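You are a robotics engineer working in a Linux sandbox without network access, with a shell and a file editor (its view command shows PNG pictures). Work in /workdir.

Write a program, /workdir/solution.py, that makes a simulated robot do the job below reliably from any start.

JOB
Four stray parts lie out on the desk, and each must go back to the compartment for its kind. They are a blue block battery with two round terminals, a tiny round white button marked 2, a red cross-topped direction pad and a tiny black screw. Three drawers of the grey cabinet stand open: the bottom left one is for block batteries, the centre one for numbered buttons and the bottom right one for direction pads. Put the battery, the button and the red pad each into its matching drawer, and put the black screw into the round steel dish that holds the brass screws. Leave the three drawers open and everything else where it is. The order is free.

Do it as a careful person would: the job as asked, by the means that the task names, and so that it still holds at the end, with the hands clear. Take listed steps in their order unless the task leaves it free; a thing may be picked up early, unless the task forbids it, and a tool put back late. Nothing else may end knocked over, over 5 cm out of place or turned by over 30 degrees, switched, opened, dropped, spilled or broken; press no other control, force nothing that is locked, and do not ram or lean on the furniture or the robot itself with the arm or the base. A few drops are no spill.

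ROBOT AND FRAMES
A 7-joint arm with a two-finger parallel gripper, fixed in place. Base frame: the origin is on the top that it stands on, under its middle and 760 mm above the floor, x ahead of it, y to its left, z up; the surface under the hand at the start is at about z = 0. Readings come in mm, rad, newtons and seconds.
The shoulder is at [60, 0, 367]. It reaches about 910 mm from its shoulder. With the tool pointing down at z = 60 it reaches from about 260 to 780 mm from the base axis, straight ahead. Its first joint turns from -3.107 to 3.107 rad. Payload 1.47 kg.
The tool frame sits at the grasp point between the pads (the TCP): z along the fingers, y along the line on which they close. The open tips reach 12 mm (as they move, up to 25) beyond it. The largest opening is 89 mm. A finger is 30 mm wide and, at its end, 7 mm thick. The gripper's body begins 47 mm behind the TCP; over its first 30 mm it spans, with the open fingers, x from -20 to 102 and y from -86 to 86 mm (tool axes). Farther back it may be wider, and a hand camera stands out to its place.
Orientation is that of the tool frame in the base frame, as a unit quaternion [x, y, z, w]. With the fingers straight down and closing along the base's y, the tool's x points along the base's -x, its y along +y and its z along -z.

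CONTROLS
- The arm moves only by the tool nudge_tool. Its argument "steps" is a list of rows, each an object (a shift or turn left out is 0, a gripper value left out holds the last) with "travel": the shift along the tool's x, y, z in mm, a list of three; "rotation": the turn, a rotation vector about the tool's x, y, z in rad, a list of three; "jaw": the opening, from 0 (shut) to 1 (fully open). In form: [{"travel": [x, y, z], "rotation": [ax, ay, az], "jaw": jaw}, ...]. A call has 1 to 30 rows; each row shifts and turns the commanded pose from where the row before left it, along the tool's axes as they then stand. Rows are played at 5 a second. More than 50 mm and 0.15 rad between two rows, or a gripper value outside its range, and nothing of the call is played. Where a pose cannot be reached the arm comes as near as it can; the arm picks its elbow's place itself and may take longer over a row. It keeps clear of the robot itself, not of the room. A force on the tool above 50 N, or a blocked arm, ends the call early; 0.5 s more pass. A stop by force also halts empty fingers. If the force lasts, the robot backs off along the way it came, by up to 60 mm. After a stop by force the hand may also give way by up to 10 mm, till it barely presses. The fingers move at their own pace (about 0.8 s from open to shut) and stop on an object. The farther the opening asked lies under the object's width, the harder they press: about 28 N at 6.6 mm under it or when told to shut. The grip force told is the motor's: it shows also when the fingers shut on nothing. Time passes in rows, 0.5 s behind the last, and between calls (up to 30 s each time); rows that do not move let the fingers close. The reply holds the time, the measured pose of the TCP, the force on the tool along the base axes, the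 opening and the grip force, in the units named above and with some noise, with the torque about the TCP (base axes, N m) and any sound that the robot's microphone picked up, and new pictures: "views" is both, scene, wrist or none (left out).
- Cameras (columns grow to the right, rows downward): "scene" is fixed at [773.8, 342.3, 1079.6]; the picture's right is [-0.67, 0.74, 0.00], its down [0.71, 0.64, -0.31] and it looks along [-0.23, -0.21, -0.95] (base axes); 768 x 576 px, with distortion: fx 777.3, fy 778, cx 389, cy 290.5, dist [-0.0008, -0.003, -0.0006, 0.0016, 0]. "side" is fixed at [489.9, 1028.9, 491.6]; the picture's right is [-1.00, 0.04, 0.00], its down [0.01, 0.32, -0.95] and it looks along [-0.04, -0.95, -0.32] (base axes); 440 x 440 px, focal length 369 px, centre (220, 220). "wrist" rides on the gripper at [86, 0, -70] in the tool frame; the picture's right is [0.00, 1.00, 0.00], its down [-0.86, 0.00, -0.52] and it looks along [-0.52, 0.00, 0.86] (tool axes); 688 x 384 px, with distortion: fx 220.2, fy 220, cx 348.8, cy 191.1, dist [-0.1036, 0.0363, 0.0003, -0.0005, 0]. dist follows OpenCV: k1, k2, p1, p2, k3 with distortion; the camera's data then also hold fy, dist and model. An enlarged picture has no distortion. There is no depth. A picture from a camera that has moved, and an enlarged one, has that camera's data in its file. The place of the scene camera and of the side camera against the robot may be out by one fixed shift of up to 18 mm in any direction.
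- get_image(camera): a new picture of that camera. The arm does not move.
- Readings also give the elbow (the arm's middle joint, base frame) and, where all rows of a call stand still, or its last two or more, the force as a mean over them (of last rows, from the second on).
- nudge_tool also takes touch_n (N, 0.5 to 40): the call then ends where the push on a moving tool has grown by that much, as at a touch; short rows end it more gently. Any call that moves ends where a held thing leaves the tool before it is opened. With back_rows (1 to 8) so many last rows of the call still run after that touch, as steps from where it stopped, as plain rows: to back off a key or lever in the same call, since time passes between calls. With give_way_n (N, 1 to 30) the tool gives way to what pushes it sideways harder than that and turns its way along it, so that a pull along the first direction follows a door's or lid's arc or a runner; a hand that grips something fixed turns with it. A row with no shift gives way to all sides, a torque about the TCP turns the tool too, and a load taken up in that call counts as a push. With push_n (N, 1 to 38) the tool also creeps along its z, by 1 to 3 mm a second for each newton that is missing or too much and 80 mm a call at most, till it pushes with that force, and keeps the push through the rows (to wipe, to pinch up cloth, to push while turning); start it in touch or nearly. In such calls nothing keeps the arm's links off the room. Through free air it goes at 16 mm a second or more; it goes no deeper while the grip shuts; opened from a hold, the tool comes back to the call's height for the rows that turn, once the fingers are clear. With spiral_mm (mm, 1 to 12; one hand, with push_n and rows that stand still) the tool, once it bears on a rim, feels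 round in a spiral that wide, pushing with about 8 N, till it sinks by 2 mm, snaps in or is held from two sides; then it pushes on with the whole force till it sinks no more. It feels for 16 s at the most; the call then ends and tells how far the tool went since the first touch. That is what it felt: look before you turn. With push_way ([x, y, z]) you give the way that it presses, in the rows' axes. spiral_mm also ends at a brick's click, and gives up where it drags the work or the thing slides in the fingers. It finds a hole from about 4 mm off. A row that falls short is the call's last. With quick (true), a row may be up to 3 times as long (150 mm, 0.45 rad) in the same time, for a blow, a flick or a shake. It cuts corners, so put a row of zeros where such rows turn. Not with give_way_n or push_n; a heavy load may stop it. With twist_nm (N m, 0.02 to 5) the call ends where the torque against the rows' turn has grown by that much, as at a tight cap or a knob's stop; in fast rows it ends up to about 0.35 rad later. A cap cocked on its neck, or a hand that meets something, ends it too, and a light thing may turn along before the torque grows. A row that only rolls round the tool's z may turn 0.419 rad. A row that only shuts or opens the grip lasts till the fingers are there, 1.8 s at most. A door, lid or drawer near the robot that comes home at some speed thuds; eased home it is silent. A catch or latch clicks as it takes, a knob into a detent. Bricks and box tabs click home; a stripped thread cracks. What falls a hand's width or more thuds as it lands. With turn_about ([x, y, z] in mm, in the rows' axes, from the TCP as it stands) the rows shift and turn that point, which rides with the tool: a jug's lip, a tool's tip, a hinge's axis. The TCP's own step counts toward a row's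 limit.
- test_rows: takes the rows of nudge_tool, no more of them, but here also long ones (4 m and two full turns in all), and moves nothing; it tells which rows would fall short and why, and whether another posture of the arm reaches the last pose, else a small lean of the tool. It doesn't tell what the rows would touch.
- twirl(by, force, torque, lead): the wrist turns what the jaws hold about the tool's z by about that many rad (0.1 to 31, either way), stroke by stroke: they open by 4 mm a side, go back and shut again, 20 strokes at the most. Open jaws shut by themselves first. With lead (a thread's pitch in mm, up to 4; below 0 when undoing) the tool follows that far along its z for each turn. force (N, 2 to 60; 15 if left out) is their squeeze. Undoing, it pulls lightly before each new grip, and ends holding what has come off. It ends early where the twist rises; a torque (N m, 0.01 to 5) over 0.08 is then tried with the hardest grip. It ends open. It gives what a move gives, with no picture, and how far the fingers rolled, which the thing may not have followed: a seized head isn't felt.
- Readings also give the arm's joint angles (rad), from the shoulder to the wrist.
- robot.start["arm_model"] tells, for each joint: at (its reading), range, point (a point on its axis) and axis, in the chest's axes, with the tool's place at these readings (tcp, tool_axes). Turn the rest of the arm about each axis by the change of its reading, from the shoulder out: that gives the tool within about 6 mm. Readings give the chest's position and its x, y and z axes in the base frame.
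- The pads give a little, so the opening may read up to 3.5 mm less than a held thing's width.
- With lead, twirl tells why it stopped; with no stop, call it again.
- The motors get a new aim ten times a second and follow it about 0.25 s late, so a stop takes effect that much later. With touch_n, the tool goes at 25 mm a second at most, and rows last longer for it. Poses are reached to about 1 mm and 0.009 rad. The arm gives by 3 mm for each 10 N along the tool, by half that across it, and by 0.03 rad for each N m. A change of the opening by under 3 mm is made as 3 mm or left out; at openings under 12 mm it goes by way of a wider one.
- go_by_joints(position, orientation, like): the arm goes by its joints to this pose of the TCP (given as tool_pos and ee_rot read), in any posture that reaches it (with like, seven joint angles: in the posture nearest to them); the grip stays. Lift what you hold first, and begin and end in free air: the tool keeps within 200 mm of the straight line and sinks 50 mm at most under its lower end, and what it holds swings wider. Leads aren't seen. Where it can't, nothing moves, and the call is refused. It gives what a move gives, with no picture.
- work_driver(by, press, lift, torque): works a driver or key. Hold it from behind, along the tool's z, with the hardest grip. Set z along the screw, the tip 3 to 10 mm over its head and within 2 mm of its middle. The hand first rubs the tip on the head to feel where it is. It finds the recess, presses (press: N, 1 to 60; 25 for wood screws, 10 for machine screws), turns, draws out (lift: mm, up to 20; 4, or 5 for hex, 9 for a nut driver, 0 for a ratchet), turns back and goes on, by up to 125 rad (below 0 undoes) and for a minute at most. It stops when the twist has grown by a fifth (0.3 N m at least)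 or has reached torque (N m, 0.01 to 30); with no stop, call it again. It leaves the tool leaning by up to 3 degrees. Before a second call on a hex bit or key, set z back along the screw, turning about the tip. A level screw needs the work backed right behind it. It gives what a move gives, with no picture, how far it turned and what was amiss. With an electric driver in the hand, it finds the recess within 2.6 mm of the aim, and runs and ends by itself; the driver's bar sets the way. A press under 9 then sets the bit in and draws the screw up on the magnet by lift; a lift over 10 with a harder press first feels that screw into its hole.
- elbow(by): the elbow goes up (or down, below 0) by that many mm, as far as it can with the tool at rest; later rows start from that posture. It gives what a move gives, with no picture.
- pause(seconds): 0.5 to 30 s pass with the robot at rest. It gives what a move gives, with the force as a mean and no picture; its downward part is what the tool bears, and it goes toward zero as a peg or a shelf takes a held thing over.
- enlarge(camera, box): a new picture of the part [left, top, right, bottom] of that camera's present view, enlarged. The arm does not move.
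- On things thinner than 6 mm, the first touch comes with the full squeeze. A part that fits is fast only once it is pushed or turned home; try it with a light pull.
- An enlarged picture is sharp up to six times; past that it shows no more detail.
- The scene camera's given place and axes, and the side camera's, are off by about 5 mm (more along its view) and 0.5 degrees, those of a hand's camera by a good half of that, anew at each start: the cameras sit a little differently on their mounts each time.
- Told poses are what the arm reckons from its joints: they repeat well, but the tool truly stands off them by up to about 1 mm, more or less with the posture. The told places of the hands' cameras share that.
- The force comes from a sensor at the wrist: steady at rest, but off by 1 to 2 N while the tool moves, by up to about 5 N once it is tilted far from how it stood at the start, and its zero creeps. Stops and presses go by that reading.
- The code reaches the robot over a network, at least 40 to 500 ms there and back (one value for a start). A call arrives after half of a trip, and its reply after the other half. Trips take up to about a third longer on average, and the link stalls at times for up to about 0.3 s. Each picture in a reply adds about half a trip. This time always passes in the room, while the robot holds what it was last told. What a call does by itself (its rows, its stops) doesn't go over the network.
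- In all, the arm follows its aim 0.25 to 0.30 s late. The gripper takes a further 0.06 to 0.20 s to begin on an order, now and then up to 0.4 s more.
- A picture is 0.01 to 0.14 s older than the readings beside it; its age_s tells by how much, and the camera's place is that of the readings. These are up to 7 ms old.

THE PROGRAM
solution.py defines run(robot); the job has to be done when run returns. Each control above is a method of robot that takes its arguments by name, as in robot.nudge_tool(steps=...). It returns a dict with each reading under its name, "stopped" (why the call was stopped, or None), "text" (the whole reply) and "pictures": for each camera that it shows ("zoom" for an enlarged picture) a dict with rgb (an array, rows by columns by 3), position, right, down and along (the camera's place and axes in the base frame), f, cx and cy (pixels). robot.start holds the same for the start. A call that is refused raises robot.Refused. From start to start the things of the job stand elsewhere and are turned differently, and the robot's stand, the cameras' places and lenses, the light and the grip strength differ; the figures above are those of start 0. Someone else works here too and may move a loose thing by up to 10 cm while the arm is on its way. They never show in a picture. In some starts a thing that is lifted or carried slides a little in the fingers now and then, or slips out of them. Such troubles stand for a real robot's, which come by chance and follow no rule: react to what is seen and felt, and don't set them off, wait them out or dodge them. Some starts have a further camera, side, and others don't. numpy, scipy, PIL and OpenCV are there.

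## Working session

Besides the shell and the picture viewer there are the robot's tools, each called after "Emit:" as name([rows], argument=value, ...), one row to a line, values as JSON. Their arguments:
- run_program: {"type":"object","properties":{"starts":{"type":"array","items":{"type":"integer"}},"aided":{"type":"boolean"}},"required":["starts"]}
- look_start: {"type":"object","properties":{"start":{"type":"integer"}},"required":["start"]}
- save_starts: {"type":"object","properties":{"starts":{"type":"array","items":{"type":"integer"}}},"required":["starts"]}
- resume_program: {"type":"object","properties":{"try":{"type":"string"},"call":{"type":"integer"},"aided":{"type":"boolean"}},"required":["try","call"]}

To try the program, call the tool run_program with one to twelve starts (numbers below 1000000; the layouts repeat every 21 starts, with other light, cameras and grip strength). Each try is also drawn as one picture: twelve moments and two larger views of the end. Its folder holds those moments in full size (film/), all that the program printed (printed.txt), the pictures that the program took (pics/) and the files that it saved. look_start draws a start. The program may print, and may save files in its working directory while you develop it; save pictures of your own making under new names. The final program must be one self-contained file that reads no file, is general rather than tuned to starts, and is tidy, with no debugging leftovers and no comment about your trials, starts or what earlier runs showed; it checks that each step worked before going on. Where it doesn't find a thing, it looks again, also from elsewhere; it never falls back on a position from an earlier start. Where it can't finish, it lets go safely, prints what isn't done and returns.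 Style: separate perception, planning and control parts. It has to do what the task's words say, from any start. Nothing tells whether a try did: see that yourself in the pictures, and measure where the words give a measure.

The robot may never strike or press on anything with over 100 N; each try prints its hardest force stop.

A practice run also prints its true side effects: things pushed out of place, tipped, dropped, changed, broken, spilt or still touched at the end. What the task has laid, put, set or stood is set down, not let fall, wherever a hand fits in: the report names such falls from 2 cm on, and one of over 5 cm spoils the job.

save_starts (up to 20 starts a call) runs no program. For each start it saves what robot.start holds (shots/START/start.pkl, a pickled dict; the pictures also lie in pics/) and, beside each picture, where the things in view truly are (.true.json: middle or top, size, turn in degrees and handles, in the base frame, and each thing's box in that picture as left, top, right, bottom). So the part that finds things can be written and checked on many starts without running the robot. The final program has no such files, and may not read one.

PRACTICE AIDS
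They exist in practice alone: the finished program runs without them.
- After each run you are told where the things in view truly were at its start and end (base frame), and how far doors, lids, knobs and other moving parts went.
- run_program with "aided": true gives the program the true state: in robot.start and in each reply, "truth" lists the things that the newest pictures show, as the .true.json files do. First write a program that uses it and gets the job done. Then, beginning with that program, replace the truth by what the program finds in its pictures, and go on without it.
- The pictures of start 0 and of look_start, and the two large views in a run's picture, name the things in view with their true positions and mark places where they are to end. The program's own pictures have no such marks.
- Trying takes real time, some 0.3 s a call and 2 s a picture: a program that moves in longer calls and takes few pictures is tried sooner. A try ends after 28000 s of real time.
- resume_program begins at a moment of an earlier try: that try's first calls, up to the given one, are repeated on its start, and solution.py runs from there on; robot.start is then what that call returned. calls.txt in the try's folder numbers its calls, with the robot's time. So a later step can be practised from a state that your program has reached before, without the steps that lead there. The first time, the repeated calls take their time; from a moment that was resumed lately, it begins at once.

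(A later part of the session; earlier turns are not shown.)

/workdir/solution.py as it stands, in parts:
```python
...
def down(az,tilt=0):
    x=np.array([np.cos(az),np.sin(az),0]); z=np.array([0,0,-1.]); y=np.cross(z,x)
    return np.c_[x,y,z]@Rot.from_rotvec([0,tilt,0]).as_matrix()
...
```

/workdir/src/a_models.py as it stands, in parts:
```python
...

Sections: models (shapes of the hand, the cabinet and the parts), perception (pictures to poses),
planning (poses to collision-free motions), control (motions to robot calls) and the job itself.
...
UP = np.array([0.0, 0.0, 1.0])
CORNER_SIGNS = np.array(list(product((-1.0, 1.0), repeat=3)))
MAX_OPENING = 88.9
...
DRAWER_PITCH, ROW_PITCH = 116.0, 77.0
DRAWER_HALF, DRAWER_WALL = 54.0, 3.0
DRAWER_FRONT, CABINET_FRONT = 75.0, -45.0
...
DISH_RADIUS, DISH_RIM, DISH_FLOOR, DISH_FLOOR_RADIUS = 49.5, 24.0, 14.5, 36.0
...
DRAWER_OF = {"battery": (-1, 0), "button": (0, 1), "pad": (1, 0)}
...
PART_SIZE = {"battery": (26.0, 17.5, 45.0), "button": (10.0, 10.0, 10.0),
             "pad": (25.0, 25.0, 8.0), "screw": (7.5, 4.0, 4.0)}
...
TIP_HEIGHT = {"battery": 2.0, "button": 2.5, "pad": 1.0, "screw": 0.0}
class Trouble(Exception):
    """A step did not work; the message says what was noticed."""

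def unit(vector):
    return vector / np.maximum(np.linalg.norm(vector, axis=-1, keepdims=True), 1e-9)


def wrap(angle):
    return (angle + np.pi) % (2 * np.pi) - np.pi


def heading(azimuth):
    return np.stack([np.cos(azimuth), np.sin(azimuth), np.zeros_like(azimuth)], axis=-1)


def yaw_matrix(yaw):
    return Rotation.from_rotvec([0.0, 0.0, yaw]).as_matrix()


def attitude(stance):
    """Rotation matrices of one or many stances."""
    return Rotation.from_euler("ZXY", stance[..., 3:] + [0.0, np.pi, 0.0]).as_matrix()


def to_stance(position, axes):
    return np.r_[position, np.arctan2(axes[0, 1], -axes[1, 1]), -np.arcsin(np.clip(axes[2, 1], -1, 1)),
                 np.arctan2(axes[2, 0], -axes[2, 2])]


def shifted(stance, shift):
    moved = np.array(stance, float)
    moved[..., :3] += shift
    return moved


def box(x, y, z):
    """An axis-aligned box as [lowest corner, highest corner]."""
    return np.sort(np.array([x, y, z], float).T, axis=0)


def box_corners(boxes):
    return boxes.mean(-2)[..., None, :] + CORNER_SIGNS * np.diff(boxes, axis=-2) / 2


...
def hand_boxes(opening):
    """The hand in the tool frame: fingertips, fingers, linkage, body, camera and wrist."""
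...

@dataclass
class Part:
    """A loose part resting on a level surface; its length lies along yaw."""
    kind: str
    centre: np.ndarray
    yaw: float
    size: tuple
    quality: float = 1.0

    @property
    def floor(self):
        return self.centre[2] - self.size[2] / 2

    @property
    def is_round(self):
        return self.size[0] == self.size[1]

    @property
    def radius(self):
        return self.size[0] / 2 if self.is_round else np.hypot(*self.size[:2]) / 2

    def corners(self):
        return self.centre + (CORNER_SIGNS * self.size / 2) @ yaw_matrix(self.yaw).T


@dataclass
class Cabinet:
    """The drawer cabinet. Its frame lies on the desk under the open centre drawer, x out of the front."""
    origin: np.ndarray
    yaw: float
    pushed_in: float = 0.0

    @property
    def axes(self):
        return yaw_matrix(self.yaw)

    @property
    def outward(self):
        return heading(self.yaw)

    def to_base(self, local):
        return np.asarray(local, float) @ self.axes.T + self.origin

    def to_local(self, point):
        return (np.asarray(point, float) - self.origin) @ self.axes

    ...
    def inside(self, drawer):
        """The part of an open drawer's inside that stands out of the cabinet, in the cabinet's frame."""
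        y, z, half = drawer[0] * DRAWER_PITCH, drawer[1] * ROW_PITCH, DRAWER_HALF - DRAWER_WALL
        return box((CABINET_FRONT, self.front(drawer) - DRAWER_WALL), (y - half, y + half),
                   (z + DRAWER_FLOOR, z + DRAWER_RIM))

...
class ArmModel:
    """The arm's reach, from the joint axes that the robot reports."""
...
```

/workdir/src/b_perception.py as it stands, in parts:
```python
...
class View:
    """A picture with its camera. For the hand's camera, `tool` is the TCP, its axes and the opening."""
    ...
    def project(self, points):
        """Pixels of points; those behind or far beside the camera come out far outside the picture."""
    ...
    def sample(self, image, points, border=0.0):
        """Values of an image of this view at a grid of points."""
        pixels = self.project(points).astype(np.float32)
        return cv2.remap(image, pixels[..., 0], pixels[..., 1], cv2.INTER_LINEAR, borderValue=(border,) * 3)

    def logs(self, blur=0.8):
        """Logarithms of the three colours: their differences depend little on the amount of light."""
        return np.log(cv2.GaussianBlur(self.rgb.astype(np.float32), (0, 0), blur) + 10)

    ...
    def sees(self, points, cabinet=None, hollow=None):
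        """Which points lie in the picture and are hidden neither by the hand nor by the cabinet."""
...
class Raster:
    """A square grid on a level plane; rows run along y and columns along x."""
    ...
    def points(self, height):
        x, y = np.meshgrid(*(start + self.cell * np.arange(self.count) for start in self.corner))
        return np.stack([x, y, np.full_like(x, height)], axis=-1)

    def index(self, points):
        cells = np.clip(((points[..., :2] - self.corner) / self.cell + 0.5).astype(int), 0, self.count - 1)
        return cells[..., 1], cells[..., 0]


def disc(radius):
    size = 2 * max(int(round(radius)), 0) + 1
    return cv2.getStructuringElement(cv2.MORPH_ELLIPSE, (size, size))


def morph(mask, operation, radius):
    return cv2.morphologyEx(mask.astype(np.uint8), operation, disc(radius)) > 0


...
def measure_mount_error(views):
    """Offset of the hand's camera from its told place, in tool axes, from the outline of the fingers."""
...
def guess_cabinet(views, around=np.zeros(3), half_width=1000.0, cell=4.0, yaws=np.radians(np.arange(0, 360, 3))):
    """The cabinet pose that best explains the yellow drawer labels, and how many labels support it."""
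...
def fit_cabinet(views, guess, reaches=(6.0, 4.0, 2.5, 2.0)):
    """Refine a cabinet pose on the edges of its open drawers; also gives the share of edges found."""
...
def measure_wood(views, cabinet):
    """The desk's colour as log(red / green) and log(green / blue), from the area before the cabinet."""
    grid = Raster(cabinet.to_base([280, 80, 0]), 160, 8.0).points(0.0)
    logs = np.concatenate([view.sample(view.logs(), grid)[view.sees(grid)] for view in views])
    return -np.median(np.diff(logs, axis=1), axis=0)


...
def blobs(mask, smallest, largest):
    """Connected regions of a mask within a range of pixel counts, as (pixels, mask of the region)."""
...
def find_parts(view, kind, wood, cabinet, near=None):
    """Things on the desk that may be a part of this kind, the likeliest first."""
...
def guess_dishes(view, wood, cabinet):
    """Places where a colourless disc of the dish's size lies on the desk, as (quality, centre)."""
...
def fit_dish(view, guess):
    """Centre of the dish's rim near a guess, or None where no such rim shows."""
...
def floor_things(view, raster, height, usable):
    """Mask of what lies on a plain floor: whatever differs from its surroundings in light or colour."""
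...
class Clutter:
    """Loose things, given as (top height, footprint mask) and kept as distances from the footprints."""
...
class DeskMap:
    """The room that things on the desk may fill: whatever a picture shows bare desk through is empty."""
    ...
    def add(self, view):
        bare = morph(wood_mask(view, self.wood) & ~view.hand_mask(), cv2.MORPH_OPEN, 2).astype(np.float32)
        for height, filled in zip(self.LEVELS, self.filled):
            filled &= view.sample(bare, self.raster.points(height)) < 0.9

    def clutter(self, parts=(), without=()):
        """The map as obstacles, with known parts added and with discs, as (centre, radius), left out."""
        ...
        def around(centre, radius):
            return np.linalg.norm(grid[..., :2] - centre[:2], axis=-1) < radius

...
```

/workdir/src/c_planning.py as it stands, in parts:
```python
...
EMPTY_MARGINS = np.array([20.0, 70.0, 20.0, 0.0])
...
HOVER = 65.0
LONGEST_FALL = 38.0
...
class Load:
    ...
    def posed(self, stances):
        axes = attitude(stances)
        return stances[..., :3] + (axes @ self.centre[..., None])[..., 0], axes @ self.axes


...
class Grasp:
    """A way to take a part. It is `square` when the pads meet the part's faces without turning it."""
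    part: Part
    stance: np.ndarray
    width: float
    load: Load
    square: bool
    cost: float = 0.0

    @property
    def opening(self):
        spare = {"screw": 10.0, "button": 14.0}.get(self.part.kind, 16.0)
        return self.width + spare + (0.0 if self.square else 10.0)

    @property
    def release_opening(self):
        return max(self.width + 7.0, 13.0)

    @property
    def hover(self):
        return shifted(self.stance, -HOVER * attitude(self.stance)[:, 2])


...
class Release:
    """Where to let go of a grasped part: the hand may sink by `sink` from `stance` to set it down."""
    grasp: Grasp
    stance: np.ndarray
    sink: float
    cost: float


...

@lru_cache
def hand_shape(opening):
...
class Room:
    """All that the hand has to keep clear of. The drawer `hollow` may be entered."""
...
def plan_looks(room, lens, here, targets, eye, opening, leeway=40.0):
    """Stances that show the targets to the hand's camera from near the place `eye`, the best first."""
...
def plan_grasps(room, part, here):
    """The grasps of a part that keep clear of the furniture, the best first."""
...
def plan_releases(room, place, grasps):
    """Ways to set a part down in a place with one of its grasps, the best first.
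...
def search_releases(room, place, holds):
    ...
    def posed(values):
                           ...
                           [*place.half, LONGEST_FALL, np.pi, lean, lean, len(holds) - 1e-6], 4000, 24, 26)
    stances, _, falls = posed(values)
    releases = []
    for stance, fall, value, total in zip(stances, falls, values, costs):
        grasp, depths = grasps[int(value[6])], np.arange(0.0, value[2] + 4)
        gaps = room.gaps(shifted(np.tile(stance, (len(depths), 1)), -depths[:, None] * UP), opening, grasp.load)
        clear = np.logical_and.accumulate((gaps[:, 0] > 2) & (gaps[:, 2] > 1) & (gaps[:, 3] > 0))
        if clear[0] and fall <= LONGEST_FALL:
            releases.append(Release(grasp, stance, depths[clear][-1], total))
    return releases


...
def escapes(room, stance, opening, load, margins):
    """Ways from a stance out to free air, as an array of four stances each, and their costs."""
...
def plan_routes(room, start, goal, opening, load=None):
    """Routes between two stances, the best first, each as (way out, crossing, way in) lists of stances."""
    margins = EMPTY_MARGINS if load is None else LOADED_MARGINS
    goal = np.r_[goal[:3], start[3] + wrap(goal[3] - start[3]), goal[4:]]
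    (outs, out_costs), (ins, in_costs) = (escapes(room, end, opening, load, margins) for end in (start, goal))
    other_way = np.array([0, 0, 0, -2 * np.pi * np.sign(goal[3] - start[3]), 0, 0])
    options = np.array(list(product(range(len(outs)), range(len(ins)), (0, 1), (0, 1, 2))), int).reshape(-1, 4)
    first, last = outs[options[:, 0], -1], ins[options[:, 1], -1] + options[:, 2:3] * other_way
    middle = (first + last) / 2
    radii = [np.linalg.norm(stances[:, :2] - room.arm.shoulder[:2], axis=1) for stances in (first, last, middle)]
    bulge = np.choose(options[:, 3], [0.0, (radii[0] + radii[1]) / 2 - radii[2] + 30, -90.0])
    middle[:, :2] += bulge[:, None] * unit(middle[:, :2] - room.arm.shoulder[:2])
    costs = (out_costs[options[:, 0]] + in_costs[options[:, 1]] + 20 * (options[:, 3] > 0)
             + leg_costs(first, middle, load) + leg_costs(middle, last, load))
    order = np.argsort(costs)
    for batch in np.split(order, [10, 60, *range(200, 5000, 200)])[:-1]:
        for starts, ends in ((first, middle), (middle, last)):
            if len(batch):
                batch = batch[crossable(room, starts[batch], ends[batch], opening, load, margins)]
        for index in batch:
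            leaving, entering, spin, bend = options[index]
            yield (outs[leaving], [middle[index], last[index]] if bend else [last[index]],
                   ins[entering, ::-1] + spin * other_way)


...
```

```bash
cd /workdir; python3 - <<'EOF'
s=open('/workdir/src/c_planning.py').read()
s=s.replace('''            yield (outs[leaving], [middle[index], last[index]] if bend else [last[index]],
                   ins[entering, ::-1] + spin * other_way)''','''            yield Route(np.vstack([outs[leaving], middle[index]]) if bend else outs[leaving],
                        ins[entering, ::-1] + spin * other_way)''')
s=s.replace('''"""Routes between two stances, the best first, each as (way out, crossing, way in) lists of stances."""''','''"""Routes between two stances, the best first."""''')
s=s.replace('''@dataclass
class Receptacle:''','''@dataclass
class Route:
    """Stances joined by straight legs: out of where the hand is, then across to the way in at the goal."""
    way_out: np.ndarray
    way_in: np.ndarray

    @property
    def stances(self):
        return np.vstack([self.way_out, self.way_in])


@dataclass
class Receptacle:''')
open('/workdir/src/c_planning.py','w').write(s)
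s=open('/workdir/src/a_models.py').read()
s=s.replace('''def unit(vector):''','''class Dropped(Trouble):
    """The held part has left the fingers."""


def unit(vector):''',1)
s=s.replace('''@dataclass
class Part:''','''@dataclass
class Lens:
    """Place and axes (right, down, along) of the hand's camera in the tool frame."""
    position: np.ndarray
    axes: np.ndarray


@dataclass
class Part:''',1)
open('/workdir/src/a_models.py','w').write(s)
EOF
cat > src/d_control.py <<'EOF'
# ======================================================================================================
# Control
# ======================================================================================================

# Longest row in mm: in free travel, with a part in the fingers, in tight places, and feeling for a surface.
BRISK, GENTLE, CAUTIOUS, CREEPING = 42.0, 24.0, 6.0, 1.0
MM_PER_RAD = 300.0
ROWS_PER_CALL = 30


class Hand:
    """The arm with its gripper and camera. The azimuth in `stance` counts on past a full turn."""

    def __init__(self, robot):
        self.robot = robot
        self.stance, self.held_width = np.zeros(6), None
        self.note(robot.start, 0.0)
        self.first_picture = robot.start["pictures"]["wrist"]
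        camera, axes = View(self.first_picture), attitude(self.stance)
        self.lens = Lens((camera.position - self.stance[:3]) @ axes, axes.T @ camera.axes)
        self.mount_error = np.zeros(3)

    def note(self, reply, azimuth):
        self.stance = to_stance(reply["tool_pos"], Rotation.from_quat(reply["ee_rot"]).as_matrix())
        self.stance[3] = azimuth + wrap(self.stance[3] - azimuth)
        self.opening, self.grip_force = reply["width"], reply["gripper_force"]

    def rows(self, stances):
        """Rows that lead from the present stance through the given ones."""
        stances = np.vstack([self.stance, stances])
        axes = attitude(stances)
        travels = (np.diff(stances[:, :3], axis=0)[:, None] @ axes[:-1])[:, 0]
        turns = Rotation.from_matrix(axes[:-1].transpose(0, 2, 1) @ axes[1:]).as_rotvec()
        return [{"travel": travel.tolist(), "rotation": turn.tolist()} for travel, turn in zip(travels, turns)]

    def aligned(self, stances):
        """Stances shifted by whole turns so that the first of them continues the present azimuth."""
        stances = np.array(stances, float, ndmin=2)
        stances[:, 3] += 2 * np.pi * round((self.stance[3] - stances[0, 3]) / (2 * np.pi))
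        return stances

    def can_follow(self, *paths):
        """Whether the arm reaches every stance along paths that follow on from one another."""
        stances = [self.stance]
        for path in paths:
            path = np.array(path, float, ndmin=2)
            path[:, 3] += 2 * np.pi * round((stances[-1][3] - path[0, 3]) / (2 * np.pi))
            for goal in path:
                stances += list(np.linspace(stances[-1], goal, int(np.ceil(leg_size(stances[-1], goal) / 330 - 0.01)) + 1)[1:])
        try:
            return len(stances) == 1 or not self.robot.test_rows(steps=self.rows(stances[1:])).get("would fall short")
        except self.robot.Refused:
            return False

    def move(self, goal, pace=BRISK, touch=None, **options):
        """Go straight to a stance; with `touch` (N), stop at a contact and tell whether there was one."""
        if touch is not None:
            options["touch_n"] = touch
        origin, size = self.stance, leg_size(self.stance, goal)
        if size < 0.8:
            return False
        rows_needed = size / pace * (1.0 if touch else np.pi / 2)
        calls = int(np.ceil(rows_needed / (ROWS_PER_CALL - 2)))
        for end in np.linspace(origin, goal, calls + 1)[1:]:
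            shares = np.linspace(0, 1, int(rows_needed / calls) + (2 if touch else 4))[1:, None]
            shares = shares if touch else (1 - np.cos(np.pi * shares)) / 2
            reply = self.robot.nudge_tool(steps=self.rows(self.stance + shares * (end - self.stance)), **options)
            self.note(reply, end[3])
            self.check_hold(reply)
            if reply["stopped"] and touch and "force" in reply["stopped"]:
                return True
            if reply["stopped"] or leg_size(self.stance, end) > 12:
                raise Trouble(f"the arm did not get where it was sent ({reply['stopped']})")
        return False

    def check_hold(self, reply):
        if self.held_width is None:
            return
        if "left the tool" in (reply["stopped"] or "") or self.opening < max(0.45 * self.held_width, 1.0):
            self.held_width = None
            raise Dropped("the part slipped out of the fingers")

    def follow(self, stances, pace=BRISK):
        for goal in self.aligned(stances):
            if leg_size(self.stance, goal) > 3:
                self.move(goal, pace)

    def jump(self, stance, joints):
        """Go to a stance by the joints, in the posture nearest to the given one."""
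        reply = self.robot.go_by_joints(position=stance[:3].tolist(), like=list(joints),
                                        orientation=Rotation.from_matrix(attitude(stance)).as_quat().tolist())
        self.note(reply, stance[3])
        if reply["stopped"]:
            raise Trouble(f"the arm did not get where it was sent ({reply['stopped']})")

    def open(self, opening):
        self.held_width = None
        if abs(opening - self.opening) > 1.5 or self.grip_force > 5:
            self.note(self.robot.nudge_tool(steps=[{"jaw": min(opening / MAX_OPENING, 1.0)}]), self.stance[3])

    def grip(self, width):
        """Shut the fingers, and make sure that they stopped on something about this wide."""
        self.note(self.robot.nudge_tool(steps=[{"jaw": 0.0}]), self.stance[3])
        if not max(width - 5.0, 1.8) < self.opening < width + 4.0:
            raise Trouble(f"the fingers closed to {self.opening:.1f} mm instead of {width:.0f} mm")
        self.held_width = self.opening

    def look(self, points=None):
        """An enlarged picture from the hand's camera that frames the given points, or all that it sees."""
        axes = attitude(self.stance)
        camera_axes = dict(zip(("right", "down", "along"), (axes @ self.lens.axes).T))
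        whole = View({**self.first_picture, **camera_axes, "position": self.stance[:3] + axes @ self.lens.position})
        middle, half = whole.size / 2, whole.size / 2
        if points is not None:
            pixels = np.clip(whole.project(points), 0, whole.size)
            half = half * np.clip((np.ptp(pixels, axis=0) / whole.size).max(), 1 / 6, 1.0)
            middle = np.clip((pixels.min(0) + pixels.max(0)) / 2, half, whole.size - half)
        frame = np.clip(np.r_[middle - half, middle + half], 0, np.tile(whole.size, 2))
        view = View(self.robot.enlarge(camera="wrist", box=frame.tolist())["pictures"]["zoom"], None, self.mount_error)
        axes = view.axes @ self.lens.axes.T
        view.tool = (view.told_position - axes @ self.lens.position, axes, self.opening)
        return view

    def look_at_fingers(self):
        tips = hand_boxes(self.opening)[:4] + np.array([[-6.0], [6.0]])
        return self.look(box_corners(tips[:2]).reshape(-1, 3) @ attitude(self.stance).T + self.stance[:3])


def leg_size(start, goal):
    """Length of a leg in mm, or its turn in the same measure if that is more."""
    return max(np.linalg.norm(goal[:3] - start[:3]), MM_PER_RAD * np.abs(goal[3:] - start[3:]).sum())

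EOF
cat > src/e_job.py <<'EOF'
# ======================================================================================================
# The job
# ======================================================================================================

# Patches of the desk to look over, as (x, y) in the cabinet's frame: where work goes on, then all around.
NEAR_PATCHES = [(390, -70), (180, -70), (170, 170), (170, 410), (390, 410), (390, 170)]
FAR_PATCHES = [(380, 640), (150, 640), (0, 330), (280, 290), (280, 50), (540, 50), (290, -200), (60, -270)]
PATCH_HALF = (125.0, 140.0)
ATTEMPTS = 5


def square(centre, half, height=0.0):
    """Corners and middle of a level square, optionally also at a height above it."""
    offsets = np.r_[CORNER_SIGNS * [half, half, 0.5] + [0, 0, 0.5], [[0, 0, 0]]]
    return np.unique(centre + offsets * [1, 1, height], axis=0)


class Job:
    def __init__(self, robot):
        self.robot, self.hand, self.arm = robot, Hand(robot), ArmModel(robot.start)
        self.cabinet = self.wood = self.desk = None
        self.cabinet_views, self.calibrated = [], False
        self.sightings = {kind: [] for kind in PART_SIZE}
        self.dish_sightings = []
        self.left = list(PART_SIZE)

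    # ---- Getting about -------------------------------------------------------------------------------

    def room(self, target=None, without=(), hollow=None):
        """The room as it is known now; the part `target` and the discs `without` do not count as obstacles."""
        if self.desk is None:
            return Room(self.arm, self.cabinet)
        others = [self.sightings[kind][0] for kind in self.left
                  if self.sightings[kind] and (target is None or kind != target.kind)]
        if target is not None:
            without = [*without, (target.centre, target.radius + 5 + target.size[2] / 6)]
        return Room(self.arm, self.cabinet, (self.desk.clutter(others, without),), hollow)

    def travel(self, goals, room, load=None):
        """Go to the first of some stances that the arm can get to."""
        for goal in goals[:5]:
            for route in islice(plan_routes(room, self.hand.stance, goal, self.hand.opening, load), 3):
                if self.hand.can_follow(route.stances):
                    return self.hand.follow(route.stances, BRISK if load is None else GENTLE)
        raise Trouble("no clear way leads there")

    def look_at(self, targets, eye, leeway=40.0, hollow=None, load=None):
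        """Bring the camera to near `eye` and take a picture of the targets."""
        room = self.room(hollow=hollow)
        self.travel(plan_looks(room, self.hand.lens, self.hand.stance, targets, eye, self.hand.opening, leeway), room, load)
        return self.look(targets)

    def look(self, targets):
        view = self.hand.look(targets)
        if self.desk is not None:
            self.desk.add(view)
        return view

    def face(self, bearing):
        """Look out in a direction from close by the robot, where nothing else can stand."""
        shoulder = self.arm.shoulder * [1, 1, 0]
        offset = self.hand.stance[:3] - shoulder
        present = np.arctan2(offset[1], offset[0])
        if self.hand.stance[2] > 340 and np.hypot(*offset[:2]) > 330:
            self.hand.move(np.r_[shoulder + 310 * heading(present) + self.hand.stance[2] * UP, self.hand.stance[3:]])
        for angle in np.linspace(present, bearing, int(abs(bearing - present) / 1.0) + 2)[1:]:
            stance = np.r_[shoulder + 385 * heading(angle) + 310 * UP, angle + np.pi + 0.4, 0.0, -0.55]
            self.hand.jump(stance, [angle, -0.7, 0.0, 2.3, 0.0, 0.6, 2.7])

    # ---- Finding things ------------------------------------------------------------------------------

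    def find_cabinet(self):
        """Turn to where the first pictures suggest the cabinet is, and on round until it shows."""
        guess, _ = guess_cabinet([View(picture) for picture in self.robot.start["pictures"].values()], cell=6.0)
        likely = np.arctan2(guess.origin[1], guess.origin[0])
        bearings = np.clip(wrap(likely + np.array([0.0, 0.9, -0.9, 1.8, -1.8, 2.7, -2.7, 0.45, -0.45])), -2.7, 2.7)
        for bearing in [bearings[0], *sorted(bearings[1:], key=abs)]:
            self.face(bearing)
            guess, _ = guess_cabinet([self.hand.look()], cell=5.0)
            view = self.hand.look(guess.to_base(box_corners(box((-45, 95), (-190, 190), (0, 200)))))
            guess, labels = guess_cabinet([view], guess.origin, 320.0, 2.0, guess.yaw + np.radians(np.arange(-9, 10)))
            cabinet, edges = fit_cabinet([view], guess, (9.0, 6.0, 4.0, 3.0))
            if labels > 3.0 and edges > 0.5:
                self.cabinet, self.wood = cabinet, measure_wood([view, self.hand.look()], cabinet)
                self.desk = DeskMap(cabinet, self.wood)
                return
        raise Trouble("the cabinet was not found")

    def calibrate(self):
        """Measure how the camera sits on the hand, once its fingers show against a bright ground."""
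        if not self.calibrated:
            error, share = measure_mount_error([self.hand.look_at_fingers()])
            if share > 0.8:
                self.hand.mount_error[:], self.calibrated = error, True

    def refit_cabinet(self, view):
        self.cabinet_views.append(view)
        cabinet, edges = fit_cabinet(self.cabinet_views, self.cabinet)
        if edges < 0.4:
            raise Trouble("the open drawers do not show where they were expected")
        self.cabinet = cabinet

    def note_sightings(self, view, near=None):
        """Keep, the likeliest first, whatever in a picture may be one of the stray parts or the dish."""
        for kind in self.left:
            known = sorted(find_parts(view, kind, self.wood, self.cabinet, near) + self.sightings[kind],
                           key=lambda part: -part.quality)
            self.sightings[kind] = [part for rank, part in enumerate(known)
                                    if all(np.linalg.norm(part.centre - other.centre) > 20 for other in known[:rank])]
        if "screw" in self.left:
            self.dish_sightings = sorted(guess_dishes(view, self.wood, self.cabinet) + self.dish_sightings,
                                         key=lambda sighting: -sighting[0])

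    def look_over(self, patch, height=380.0, load=None):
        corners = self.cabinet.to_base(np.r_[patch, 0.0] + np.unique(CORNER_SIGNS * [*PATCH_HALF, 0], axis=0))
        middle = corners.mean(0)
        view = self.look_at(np.r_[corners, [middle]], middle + height * UP, 70.0, load=load)
        self.calibrate()
        self.note_sightings(view, middle)

    def look_at_front(self):
        """A low view of the drawers, which also shows the nook under the centre one."""
        targets = self.cabinet.to_base([(75, y, z) for y in (-175, 175) for z in (0, 80)]
                                       + [(75, 0, 155), (-20, 0, 0), (-20, 0, 45), (140, 0, 0)])
        view = self.look_at(targets, self.cabinet.to_base([300, 0, 175]))
        self.refit_cabinet(view)
        self.note_sightings(view, self.cabinet.to_base([50, 0, 0]))

    def searches(self, last_seen):
        """Look for things in ever more places, giving the caller a turn after each picture."""
        yield
        patches = NEAR_PATCHES + ["front"] + FAR_PATCHES
        if last_seen is not None:
            x, y, _ = self.cabinet.to_local(last_seen)
            nearest_first = sorted(NEAR_PATCHES, key=lambda patch: np.hypot(patch[0] - x, patch[1] - y))
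            patches = [(max(x, 150), y)] + ["front"] * bool(x < 220) + nearest_first + ["front"] + FAR_PATCHES
        for patch in patches:
            try:
                self.look_at_front() if patch == "front" else self.look_over(patch, 330.0)
            except Dropped:
                raise
            except Trouble as trouble:
                print(f"could not look everywhere: {trouble}")
            yield

    def inspect(self, sighting):
        """Look closely at a sighting, or around it if nothing lies there; gives the part or None."""
        for _ in range(2):
            x, y, _ = self.cabinet.to_local(sighting.centre)
            in_nook = x < DRAWER_FRONT + 30 and abs(y) < DRAWER_PITCH - DRAWER_HALF
            eye = self.cabinet.to_base([230, y / 2, 150]) if in_nook else sighting.centre + 190 * UP
            targets = square(sighting.centre * [1, 1, 0], sighting.radius, sighting.size[2])
            room = self.room()
            self.travel(plan_looks(room, self.hand.lens, self.hand.stance, targets, eye, self.hand.opening), room)
            view = self.look(square(sighting.centre * [1, 1, 0], 25 + 1.5 * sighting.radius, sighting.size[2]))
            found = self.best_match(view, sighting)
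            if found is not None:
                return found
            sighting = self.best_match(self.look(square(sighting.centre, 125.0)), sighting, 0.25)
            if sighting is None:
                return None
        return None

    def best_match(self, view, expected, least_quality=0.45):
        parts = find_parts(view, expected.kind, self.wood, self.cabinet, expected.centre)
        return parts[0] if parts and parts[0].quality > least_quality else None

    def locate(self, kind, last_seen):
        """The stray part of a kind, freshly measured from close by."""
        refuted = []
        for _ in self.searches(last_seen):
            while self.sightings[kind]:
                sighting = self.sightings[kind][0]
                if all(np.linalg.norm(sighting.centre - spot) > 12 for spot in refuted):
                    part = self.inspect(sighting)
                    if part is not None:
                        self.sightings[kind][0] = part
                        return part
                    refuted.append(sighting.centre)
                self.sightings[kind].pop(0)
        raise Trouble("it was not found")

    def examine_drawer(self, kind):
        """Look into a part's drawer; gives it as a receptacle."""
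        drawer = DRAWER_OF[kind]
        low, high = self.cabinet.inside(drawer)
        corners = box_corners(np.array([low + [20, 8, 0], high - [8, 8, 0]]))
        room, targets = self.room(hollow=drawer), self.cabinet.to_base(corners[corners[:, 2] == low[2]])
        eye = self.cabinet.to_base([30, (low[1] + high[1]) / 2, low[2] + 250])
        self.travel(plan_looks(room, self.hand.lens, self.hand.stance, targets, eye, self.hand.opening), room)
        frame = self.cabinet.to_base(box_corners(np.array([low - [0, 12, 0], high + [26, 12, 0]])))
        view = self.look(frame)
        self.refit_cabinet(view)
        return drawer_receptacle(view, self.cabinet, kind, self.hand.stance, frame)

    def examine_dish(self, load=None):
        """Find the dish and look into it; gives it as a receptacle."""
        refuted, last_seen = [], self.dish_sightings[0][1] if self.dish_sightings else None
        for _ in self.searches(last_seen) if load is None else [None]:
            while self.dish_sightings:
                _, guess = self.dish_sightings.pop(0)
                if all(np.linalg.norm(guess - spot) > 25 for spot in refuted):
                    frame = square(guess, DISH_RADIUS + 18)
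                    view = self.look_at(square(guess, DISH_FLOOR_RADIUS), guess + 210 * UP, load=load, frame=frame)
                    centre = fit_dish(view, guess)
                    if centre is not None:
                        self.dish_sightings.insert(0, (np.inf, centre))
                        return dish_receptacle(view, centre, self.hand.stance, frame)
                    refuted.append(guess)
                    self.dish_sightings[:0] = guess_dishes(self.look(square(guess, 160.0)), self.wood, self.cabinet)[:1]
        raise Trouble("the dish was not found")

    # ---- Handling parts ------------------------------------------------------------------------------

    def carrying_room(self, part, place):
        without = [] if place.drawer else [(place.centre, DISH_RADIUS + 12)]
        room = self.room(part, without, place.drawer)
        return replace(room, clutter=(*room.clutter, place.contents))

    def plan_transfer(self, part, place):
        """A release, the route to hover over its grasp and the route that carries the part, all in reach."""
        grasps = plan_grasps(self.room(part), part, self.hand.stance)
        if not grasps:
            raise Trouble("the hand does not fit round it")
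        room, carrying_room = self.room(), self.carrying_room(part, place)
        for release in plan_releases(room, place, grasps)[:8]:
            grasp = release.grasp
            carries = list(islice(plan_routes(carrying_room, grasp.stance, release.stance, grasp.release_opening, grasp.load), 2))
            if carries:
                for approach in islice(plan_routes(room, self.hand.stance, grasp.hover, grasp.opening), 2):
                    for carry in carries:
                        if self.hand.can_follow(approach.stances, carry.stances):
                            return release, approach, carry
        raise Trouble("no way was found to carry it")

    def still_there(self, part):
        """From the hover: the shift of the part since it was measured, or None if it has been moved."""
        view = self.look(square(part.centre * [1, 1, 0], 18 + 1.5 * part.radius, part.size[2]))
        seen = self.best_match(view, part)
        if seen is None:
            return np.zeros(3) if view.sees(part.corners(), self.cabinet).mean() < 0.6 else None
        self.sightings[part.kind][0] = seen
        turned = 0.0 if part.is_round else abs(wrap(2 * (seen.yaw - part.yaw))) / 2
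        shift = seen.centre - part.centre
        return shift if np.linalg.norm(shift) < 4.5 and turned < 0.25 and seen.size == part.size else None

    def close_in(self, grasp, shift):
        """From the hover, feel the way down to a part and grip it; a screw is taken with the tips on the desk."""
        hand, on_desk = self.hand, TIP_HEIGHT[grasp.part.kind] == 0
        goal = hand.aligned(shifted(grasp.stance, shift))[0]
        hover, along = hand.stance, attitude(goal)[:, 2]
        try:
            if hand.move(shifted(goal, -7 * along), CAUTIOUS, touch=4.0):
                raise Trouble("the fingers met something on the way down")
            touched = hand.move(shifted(goal, 3.0 * on_desk * along), CREEPING, touch=2.5)
            if (touched and hand.stance[2] > goal[2] + 2.5) or (on_desk and not touched):
                raise Trouble("the fingers did not get down beside it")
            hand.grip(grasp.width)
        except Trouble:
            if hand.grip_force > 5:
                hand.open(grasp.opening)
            hand.move(hover, GENTLE)
            raise

    def pick_up(self, kind, place, last_seen):
        """Find a part, plan its transfer and take it; gives the release and the route to it."""
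        for _ in range(4):
            part = self.locate(kind, last_seen)
            release, approach, carry = self.plan_transfer(part, place)
            self.hand.open(release.grasp.opening)
            self.hand.follow(approach.stances)
            shift = self.still_there(part)
            if shift is not None:
                self.close_in(release.grasp, shift)
                return release, carry
            last_seen = part.centre
        raise Trouble("it never lay where it had just been seen")

    def carry(self, release, route, place):
        """Take the held part along a route and set it down; if that fails, bring it back to where it lay."""
        hand, grasp = self.hand, release.grasp
        stances = hand.aligned(route.stances)
        way_out, way_in = np.split(stances, [len(route.way_out)])
        way_out[:, :3] += hand.stance[:3] - way_out[0, :3]
        trail = [hand.stance]
        try:
            for goal in (*way_out[1:], way_in[0]):
                hand.follow(goal, GENTLE) if leg_size(hand.stance, goal) < 3 else hand.move(goal, GENTLE)
                trail.append(goal)
            if place.drawer is None and not self.dish_in_place(place):
                raise Trouble("the dish has been moved")
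            for goal in way_in[1:]:
                if hand.move(goal, CAUTIOUS, touch=5.0):
                    if np.linalg.norm(hand.stance[:3] - way_in[-1, :3]) + release.fall > LONGEST_FALL + 4:
                        raise Trouble("the hand met something on the way in")
                    break
                trail.append(goal)
            else:
                hand.move(shifted(way_in[-1], -release.sink * UP), CREEPING, touch=2.5)
        except Dropped:
            raise
        except Trouble:
            for goal in trail[:0:-1]:
                hand.move(goal, GENTLE)
            self.set_back(grasp, trail[0])
            raise
        hand.open(grasp.release_opening)
        for goal in way_in[::-1]:
            hand.move(goal, GENTLE)

    def set_back(self, grasp, stance):
        self.hand.move(shifted(stance, 8 * UP), GENTLE)
        self.hand.move(shifted(stance, -2 * UP), CREEPING, touch=2.5)
        self.hand.open(grasp.opening)
        self.hand.move(shifted(stance, -HOVER * attitude(stance)[:, 2]), GENTLE)

    def dish_in_place(self, place):
        centre = fit_dish(self.look(square(place.centre, DISH_RADIUS + 18)), place.centre)
        return centre is not None and np.linalg.norm((centre - place.centre)[:2]) < 6

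    def has_arrived(self, kind, place):
        """Look into a receptacle again from the same stance, for something that was not there before."""
        self.hand.open(MAX_OPENING)
        self.travel([place.look_stance], self.room(hollow=place.drawer))
        return newcomer_area(place, self.look(place.frame)) > 0.25 * PART_SIZE[kind][0] * PART_SIZE[kind][1]

    def put_away(self, kind):
        last_seen = None
        for _ in range(ATTEMPTS):
            try:
                self.hand.open(MAX_OPENING)
                place = self.examine_drawer(kind) if kind in DRAWER_OF else self.examine_dish()
                release, route = self.pick_up(kind, place, last_seen)
                last_seen = release.grasp.part.centre
                try:
                    self.carry(release, route, place)
                except Dropped as trouble:
                    print(f"{kind}: {trouble}")
                    last_seen = release.grasp.load.posed(self.hand.stance)[0]
                self.sightings[kind] = []
                self.rise()
                if self.has_arrived(kind, place):
                    self.left.remove(kind)
                    print(f"{kind}: put away")
                    return
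                print(f"{kind}: it does not show in its place")
            except (Trouble, self.robot.Refused) as trouble:
                print(f"{kind}: {trouble}")

    def rise(self):
        """Get out of any tight place, to where the fingers may open."""
        ways, _ = escapes(self.room(), self.hand.stance, self.hand.opening, None, EMPTY_MARGINS + (22, 0, 0, 0))
        if len(ways):
            self.hand.follow(ways[0], GENTLE)

    def do(self):
        self.find_cabinet()
        for patch in NEAR_PATCHES:
            self.look_over(patch)
        self.look_at_front()
        for kind in list(self.left):
            self.put_away(kind)


def run(robot):
    job = Job(robot)
    try:
        job.do()
    except (Trouble, robot.Refused) as trouble:
        print(f"stopped: {trouble}")
    print("not done: " + ", ".join(job.left) if job.left else "all four parts are put away")
EOF
python3 - <<'EOF'
s=open('/workdir/src/e_job.py').read()
s=s.replace('''    def look_at(self, targets, eye, leeway=40.0, hollow=None, load=None):
        """Bring the camera to near `eye` and take a picture of the targets."""''','''    def look_at(self, targets, eye, leeway=40.0, hollow=None, load=None, frame=None):
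        """Bring the camera to where it sees the targets from near `eye`, and take a picture of them or of `frame`."""''')
s=s.replace('''        return self.look(targets)

    def look(self''','''        return self.look(targets if frame is None else frame)

    def look(self''')
s=s.replace('''            room = self.room()
            self.travel(plan_looks(room, self.hand.lens, self.hand.stance, targets, eye, self.hand.opening), room)
            view = self.look(square(sighting.centre * [1, 1, 0], 25 + 1.5 * sighting.radius, sighting.size[2]))
            found = self.best_match(view, sighting)''','''            frame = square(sighting.centre * [1, 1, 0], 25 + 1.5 * sighting.radius, sighting.size[2])
            found = self.best_match(self.look_at(targets, eye, frame=frame), sighting)''')
s=s.replace('''        room, targets = self.room(hollow=drawer), self.cabinet.to_base(corners[corners[:, 2] == low[2]])
''','''        targets = self.cabinet.to_base(corners[corners[:, 2] < low[2] + 1])
''')
s=s.replace('''        self.travel(plan_looks(room, self.hand.lens, self.hand.stance, targets, eye, self.hand.opening), room)
        frame = self.cabinet.to_base(box_corners(np.array([low - [0, 12, 0], high + [26, 12, 0]])))
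        view = self.look(frame)''','''        frame = self.cabinet.to_base(box_corners(np.array([low - [0, 12, 0], high + [26, 12, 0]])))
        view = self.look_at(targets, eye, hollow=drawer, frame=frame)''')
open('/workdir/src/e_job.py','w').write(s)

s=open('/workdir/src/c_planning.py').read()
a=s.index('@dataclass\nclass Receptacle:');b=s.index('@lru_cache')
s=s[:a]+s[b:]
s=s.replace('''    stance: np.ndarray
    sink: float''','''    stance: np.ndarray
    fall: float
    sink: float''').replace("Release(grasp, stance, depths[clear][-1], total)","Release(grasp, stance, fall, depths[clear][-1], total)")
s=s.replace('''"""Where to let go of a grasped part: the hand may sink by `sink` from `stance` to set it down."""''','''"""Where to let go of a part: at `stance` it is `fall` over the floor, and the hand has room to `sink`."""''')
open('/workdir/src/c_planning.py','w').write(s)

s=open('/workdir/src/b_perception.py').read()
s+='''
@dataclass
class Receptacle:
    """A drawer or the dish: a level floor with what lay on it when it was looked at from `look_stance`."""
    centre: np.ndarray
    yaw: float
    half: np.ndarray
    contents: Clutter
    drawer: tuple
    floor: np.ndarray
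    picture: np.ndarray
    look_stance: np.ndarray
    frame: np.ndarray

    def spot(self, local):
        return np.c_[local, np.zeros(len(local))] @ yaw_matrix(self.yaw).T + self.centre


def drawer_receptacle(view, cabinet, kind, look_stance, frame):
    """What lies in a drawer is taken to be as tall as the kind of part that it is for."""
    drawer = DRAWER_OF[kind]
    low, high = cabinet.inside(drawer)
    centre, half = cabinet.to_base(np.r_[(low + high)[:2] / 2, low[2]]), (high - low)[:2] / 2
    raster = Raster(centre, 150, 0.75)
    grid = raster.points(centre[2])
    floor = (np.abs((grid - centre) @ cabinet.axes)[..., :2] < half - 4).all(-1)
    floor[floor] = view.sees(grid[floor], cabinet, drawer)
    floor = morph(floor, cv2.MORPH_ERODE, 3)
    things = floor_things(view, raster, centre[2], floor)
    contents = Clutter(raster, [(centre[2] + PART_SIZE[kind][2] + (4 if kind == "battery" else 0), things)])
    return Receptacle(centre, cabinet.yaw, half - 10, contents, drawer, floor, view.sample(view.logs(1.0), grid),
                      look_stance, frame)


def dish_receptacle(view, rim_centre, look_stance, frame):
    centre = np.r_[rim_centre[:2], DISH_FLOOR]
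    raster = Raster(centre, 120, 0.5)
    grid = raster.points(DISH_FLOOR)
    radius = np.linalg.norm(grid - centre, axis=-1)
    floor = radius < DISH_FLOOR_RADIUS - 2
    screws = floor_things(view, raster, DISH_FLOOR, floor)
    wall = (radius > DISH_FLOOR_RADIUS) & (radius < DISH_RADIUS + 1)
    contents = Clutter(raster, [(DISH_FLOOR + 3, screws), (DISH_RIM, wall)])
    return Receptacle(centre, 0.0, np.full(2, 18.0), contents, None, radius < DISH_FLOOR_RADIUS + 4,
                      view.sample(view.logs(1.0), grid), look_stance, frame)


def newcomer_area(place, view):
    """Area of the largest patch of a receptacle's floor that looks unlike anything near it did before."""
    raster = place.contents.raster
    now, near = view.sample(view.logs(1.0), raster.points(place.centre[2])), disc(1.0 / raster.cell)
    now = now - np.median((now - place.picture)[place.floor], axis=0)
    change = np.maximum(now - cv2.dilate(place.picture, near), cv2.erode(place.picture, near) - now).max(-1)
    changed = morph((change > 0.12) & place.floor, cv2.MORPH_CLOSE, 1.5 / raster.cell)
    return max((len(pixels) for pixels, _ in blobs(changed, 1, np.inf)), default=0) * raster.cell ** 2

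'''
open('/workdir/src/b_perception.py','w').write(s)
EOF
cat > src/z_debug.py <<'EOF'

# ---------------- debug harness
import pickle, time, sys, traceback
np.set_printoptions(suppress=True, precision=1, linewidth=220)
LOG = []
def D(*a):
    with open('log.txt', 'a') as f: print(*a, file=f)
_look = Hand.look
def look(self, points=None):
    v = _look(self, points)
    names = [f.name for f in traceback.extract_stack()[-6:-1] if f.name not in ('look', 'look_at', 'w', 'run', '_run')]
    LOG.append(dict(tag=names[-1], view=dict(v.__dict__), stance=self.stance.copy(), cab=JOB.cabinet and (JOB.cabinet.origin, JOB.cabinet.yaw, JOB.cabinet.pushed_in)))
    D('LOOK', len(LOG) - 1, names[-1], 'f %.0f' % v.focal[0], 'eye', (JOB.cabinet.to_local(v.position) if JOB.cabinet else v.position).round(), np.degrees(self.stance[3:]).round())
    return v
Hand.look = look
def short(r):
    if isinstance(r, Part): return 'Part(%s %s yaw %.0f h %.0f q %.2f)' % (r.kind, r.centre[:2], np.degrees(r.yaw) % 180, r.size[2], r.quality)
    if isinstance(r, Cabinet): return 'Cab(%s %.2f)' % (r.origin[:2], np.degrees(r.yaw))
    if isinstance(r, Release): return 'Rel(w %.0f gtilt %.0f gcost %.0f at %s %s fall %.0f sink %.0f cost %.0f)' % (r.grasp.width, np.degrees(r.grasp.stance[5]), r.grasp.cost, JOB.cabinet.to_local(r.grasp.load.posed(r.stance)[0]).round(), np.degrees(r.stance[3:] - [JOB.cabinet.yaw, 0, 0]).round(), r.fall, r.sink, r.cost)
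    if isinstance(r, Route): return 'Route(%s)' % [JOB.cabinet.to_local(s[:3]).round().astype(int).tolist() for s in r.stances]
    if isinstance(r, Receptacle): return 'Place(%s)' % r.centre
    if isinstance(r, (list, tuple)): return '[' + ', '.join(short(x) for x in r[:4]) + ']'
    if isinstance(r, float): return '%.2f' % r
    return str(r)[:80]
def wrapit(owner, name, skip_empty=False):
    f = owner[name] if isinstance(owner, dict) else getattr(owner, name)
    def w(*a, **k):
        t = time.process_time(); r = f(*a, **k)
        if not (skip_empty and not r): D('  ', name, short(r), '%.1fs' % (time.process_time() - t))
        return r
    if isinstance(owner, dict): owner[name] = w
    else: setattr(owner, name, w)
for n in ('guess_cabinet', 'fit_cabinet', 'measure_mount_error', 'fit_dish', 'newcomer_area', 'measure_wood'): wrapit(globals(), n)
for n in ('find_parts', 'guess_dishes'): wrapit(globals(), n, True)
for n in ('plan_transfer', 'still_there'): wrapit(Job, n)
class Spy:
    def __init__(s, r): s.r = r; s.start = r.start; s.Refused = r.Refused
    def __getattr__(s, n):
        def call(**k):
            try: r = getattr(s.r, n)(**k)
            except s.Refused as e: D('    REFUSED', n, e); raise
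            s.n = s.__dict__.get('n', 0) + 1
            if n == 'test_rows':
                if r.get('would fall short'): D('    test_rows', len(k['steps']), str(r['would fall short'])[:300])
            elif n != 'enlarge':
                D('    #%d' % s.n, n[:5], len(k.get('steps', [])), k.get('touch_n', ''), (JOB.cabinet.to_local(r['tool_pos']) if JOB.cabinet else np.array(r['tool_pos'])), 'w', r['width'], 'F', np.array(r['force']), 'q', np.array(r['joint angles']), (r['stopped'] or '')[:90], r.get('sound') or '')
            return r
        return call
_run = run
_init = Job.__init__
def init(self, robot):
    global JOB
    JOB = self; _init(self, robot)
Job.__init__ = init
_print = print
def print(*a, **k):
    _print(*a, **k)
    if 'file' not in k: D('PRINT', *a)
def run(robot):
    try: _run(Spy(robot))
    except Exception: _print(traceback.format_exc()[-1500:])
    finally:
        pickle.dump(dict(log=LOG, wood=JOB.wood, mount=JOB.hand.mount_error, cab=JOB.cabinet and (JOB.cabinet.origin, JOB.cabinet.yaw), desk=JOB.desk and JOB.desk.filled), open('L.pkl', 'wb'))
        _print('cpu %.0f' % time.process_time())
EOF
cat > build.sh <<'EOF'
#!/bin/bash
cd /workdir
if [ "$1" = final ]; then python3 -c "
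print('\n\n\n'.join(open('src/'+f).read().strip('\n') for f in ('a_models.py','b_perception.py','c_planning.py','d_control.py','e_job.py')))" > solution.py
else cat src/[a-e]_*.py src/z_debug.py > solution.py; fi
python3 -c "import ast;ast.parse(open('solution.py').read())"; wc -l solution.py
EOF
chmod +x build.sh; ./build.sh; python3 -c "import pyflakes" 2>&1; python3 -c "exec(open('solution.py').read())"
```

```text
1672 solution.py
Traceback (most recent call last):
  File "<string>", line 1, in <module>
    import pyflakes
ModuleNotFoundError: No module named 'pyflakes'
```

Emit:
run_program(starts=[2])

```text
start 2: the program ran to its end; ended at 822 s after 412 calls; force stops 0; side effects: none; picture: runs/008_start2/film.png
truly, at the start (base frame, mm): block battery middle [508.0, 274.0, 24.0], turned 33.0 degrees; bottom left spares cabinet drawer inside top [794.0, 198.0, 12.0], turned -135.0 degrees; face button middle [380.0, 235.0, 5.0], turned 30.0 degrees; middle middle spares cabinet drawer inside top [712.0, 116.0, 89.0], turned -135.0 degrees; red direction pad middle [466.0, 185.0, 4.0], turned 152.0 degrees; bottom right spares cabinet drawer inside top [630.0, 34.0, 12.0], turned -135.0 degrees; screw dish middle [320.0, 128.0, 12.0], turned 2.0 degrees; isopropyl alcohol spray trigger middle [482.0, -260.0, 180.0], turned to -0.0 degrees (shut 0.0, open 20.0); soda crystals tub middle [465.0, -281.0, 664.0], turned -135.0 degrees; isopropyl alcohol spray middle [504.0, -281.0, 112.0], turned -45.0 degrees; cell charger plug middle [642.0, -260.0, 140.0], turned -135.0 degrees; charge key middle [481.0, -150.0, 27.0], slid to -0.0 (shut 0.0, open 2.0); top right spares cabinet drawer middle [713.0, -50.0, 184.0], slid to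 0.0 (shut 0.0, open 125.0); store key middle [500.0, -169.0, 27.0], slid to -0.0 (shut 0.0, open 2.0); cell charger middle [527.0, -145.0, 29.0], turned -135.0 degrees; pad tester plug middle [508.0, -395.0, 140.0], turned -135.0 degrees
truly, at the end (base frame, mm): block battery middle [508.0, 274.0, 24.0], turned 33.0 degrees; bottom left spares cabinet drawer inside top [794.0, 198.0, 12.0], turned -135.0 degrees; face button middle [380.0, 235.0, 5.0], turned 30.0 degrees; middle middle spares cabinet drawer inside top [712.0, 116.0, 89.0], turned -135.0 degrees; red direction pad middle [607.0, 44.0, 16.0], turned -132.0 degrees; bottom right spares cabinet drawer inside top [630.0, 34.0, 12.0], turned -135.0 degrees; small screw middle [330.0, 124.0, 16.0], turned -11.0 degrees; screw dish middle [320.0, 128.0, 12.0], turned 2.0 degrees; brass screw middle [318.0, 117.0, 16.0], turned -65.0 degrees; brass screw middle [335.0, 116.0, 16.0], turned -175.0 degrees; brass screw middle [306.0, 139.0, 16.0], turned -15.0 degrees; brass screw middle [322.0, 141.0, 16.0], turned 55.0 degrees; white cell pack middle [441.0, 57.0, 5.0], turned -132.0 degrees; blue cell pack middle [473.0, 31.0, 5.0], turned -140.0 degrees; blue pry tool middle [291.0, -121.0, 4.0], turned -128.0 degrees; black cell pack middle [506.0, 4.0, 5.0], turned -129.0 degrees
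truly, parts that move: isopropyl alcohol spray trigger turns from 0 (shut) to 20 (open) degrees: -0 at the start, -0 to -0 on the way, -0 at the end; charge key slides from 0 (shut) to 2 (open) mm: -0 at the start, -0 to -0 on the way, -0 at the end; top right spares cabinet drawer slides from 0 (shut) to 125 (open) mm: 0 at the start, 0 to 0 on the way, 0 at the end; store key slides from 0 (shut) to 2 (open) mm: -0 at the start, -0 to -0 on the way, -0 at the end; left trigger turns from 0 (shut) to 18 (open) degrees: -0 at the start, -0 to -0 on the way, -0 at the end; left bumper button slides from 0 (shut) to 1 (open) mm: -0 at the start, -0 to -0 on the way, -0 at the end; bottom right spares cabinet drawer slides from 0 (shut) to 125 (open) mm: 120 at the start, 120 to 120 on the way, 120 at the end; middle middle spares cabinet drawer slides from 0 (shut) to 125 (open) mm: 120 at the start, 120 to 120 on the way, 120 at the end
battery: no way was found to carry it
battery: no way was found to carry it
battery: no way was found to carry it
battery: no way was found to carry it
battery: no way was found to carry it
button: the fingers closed to 0.0 mm instead of 10 mm
button: the fingers closed to 0.0 mm instead of 10 mm
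button: the fingers closed to 0.0 mm instead of 10 mm
button: the fingers closed to 0.0 mm instead of 10 mm
button: the fingers closed to 0.0 mm instead of 10 mm
pad: put away
screw: the dish has been moved
screw: the fingers closed to 0.0 mm instead of 4 mm
screw: the dish has been moved
screw: the fingers closed to 0.0 mm instead of 4 mm
screw: put away
not done: battery, button
cpu 104
```

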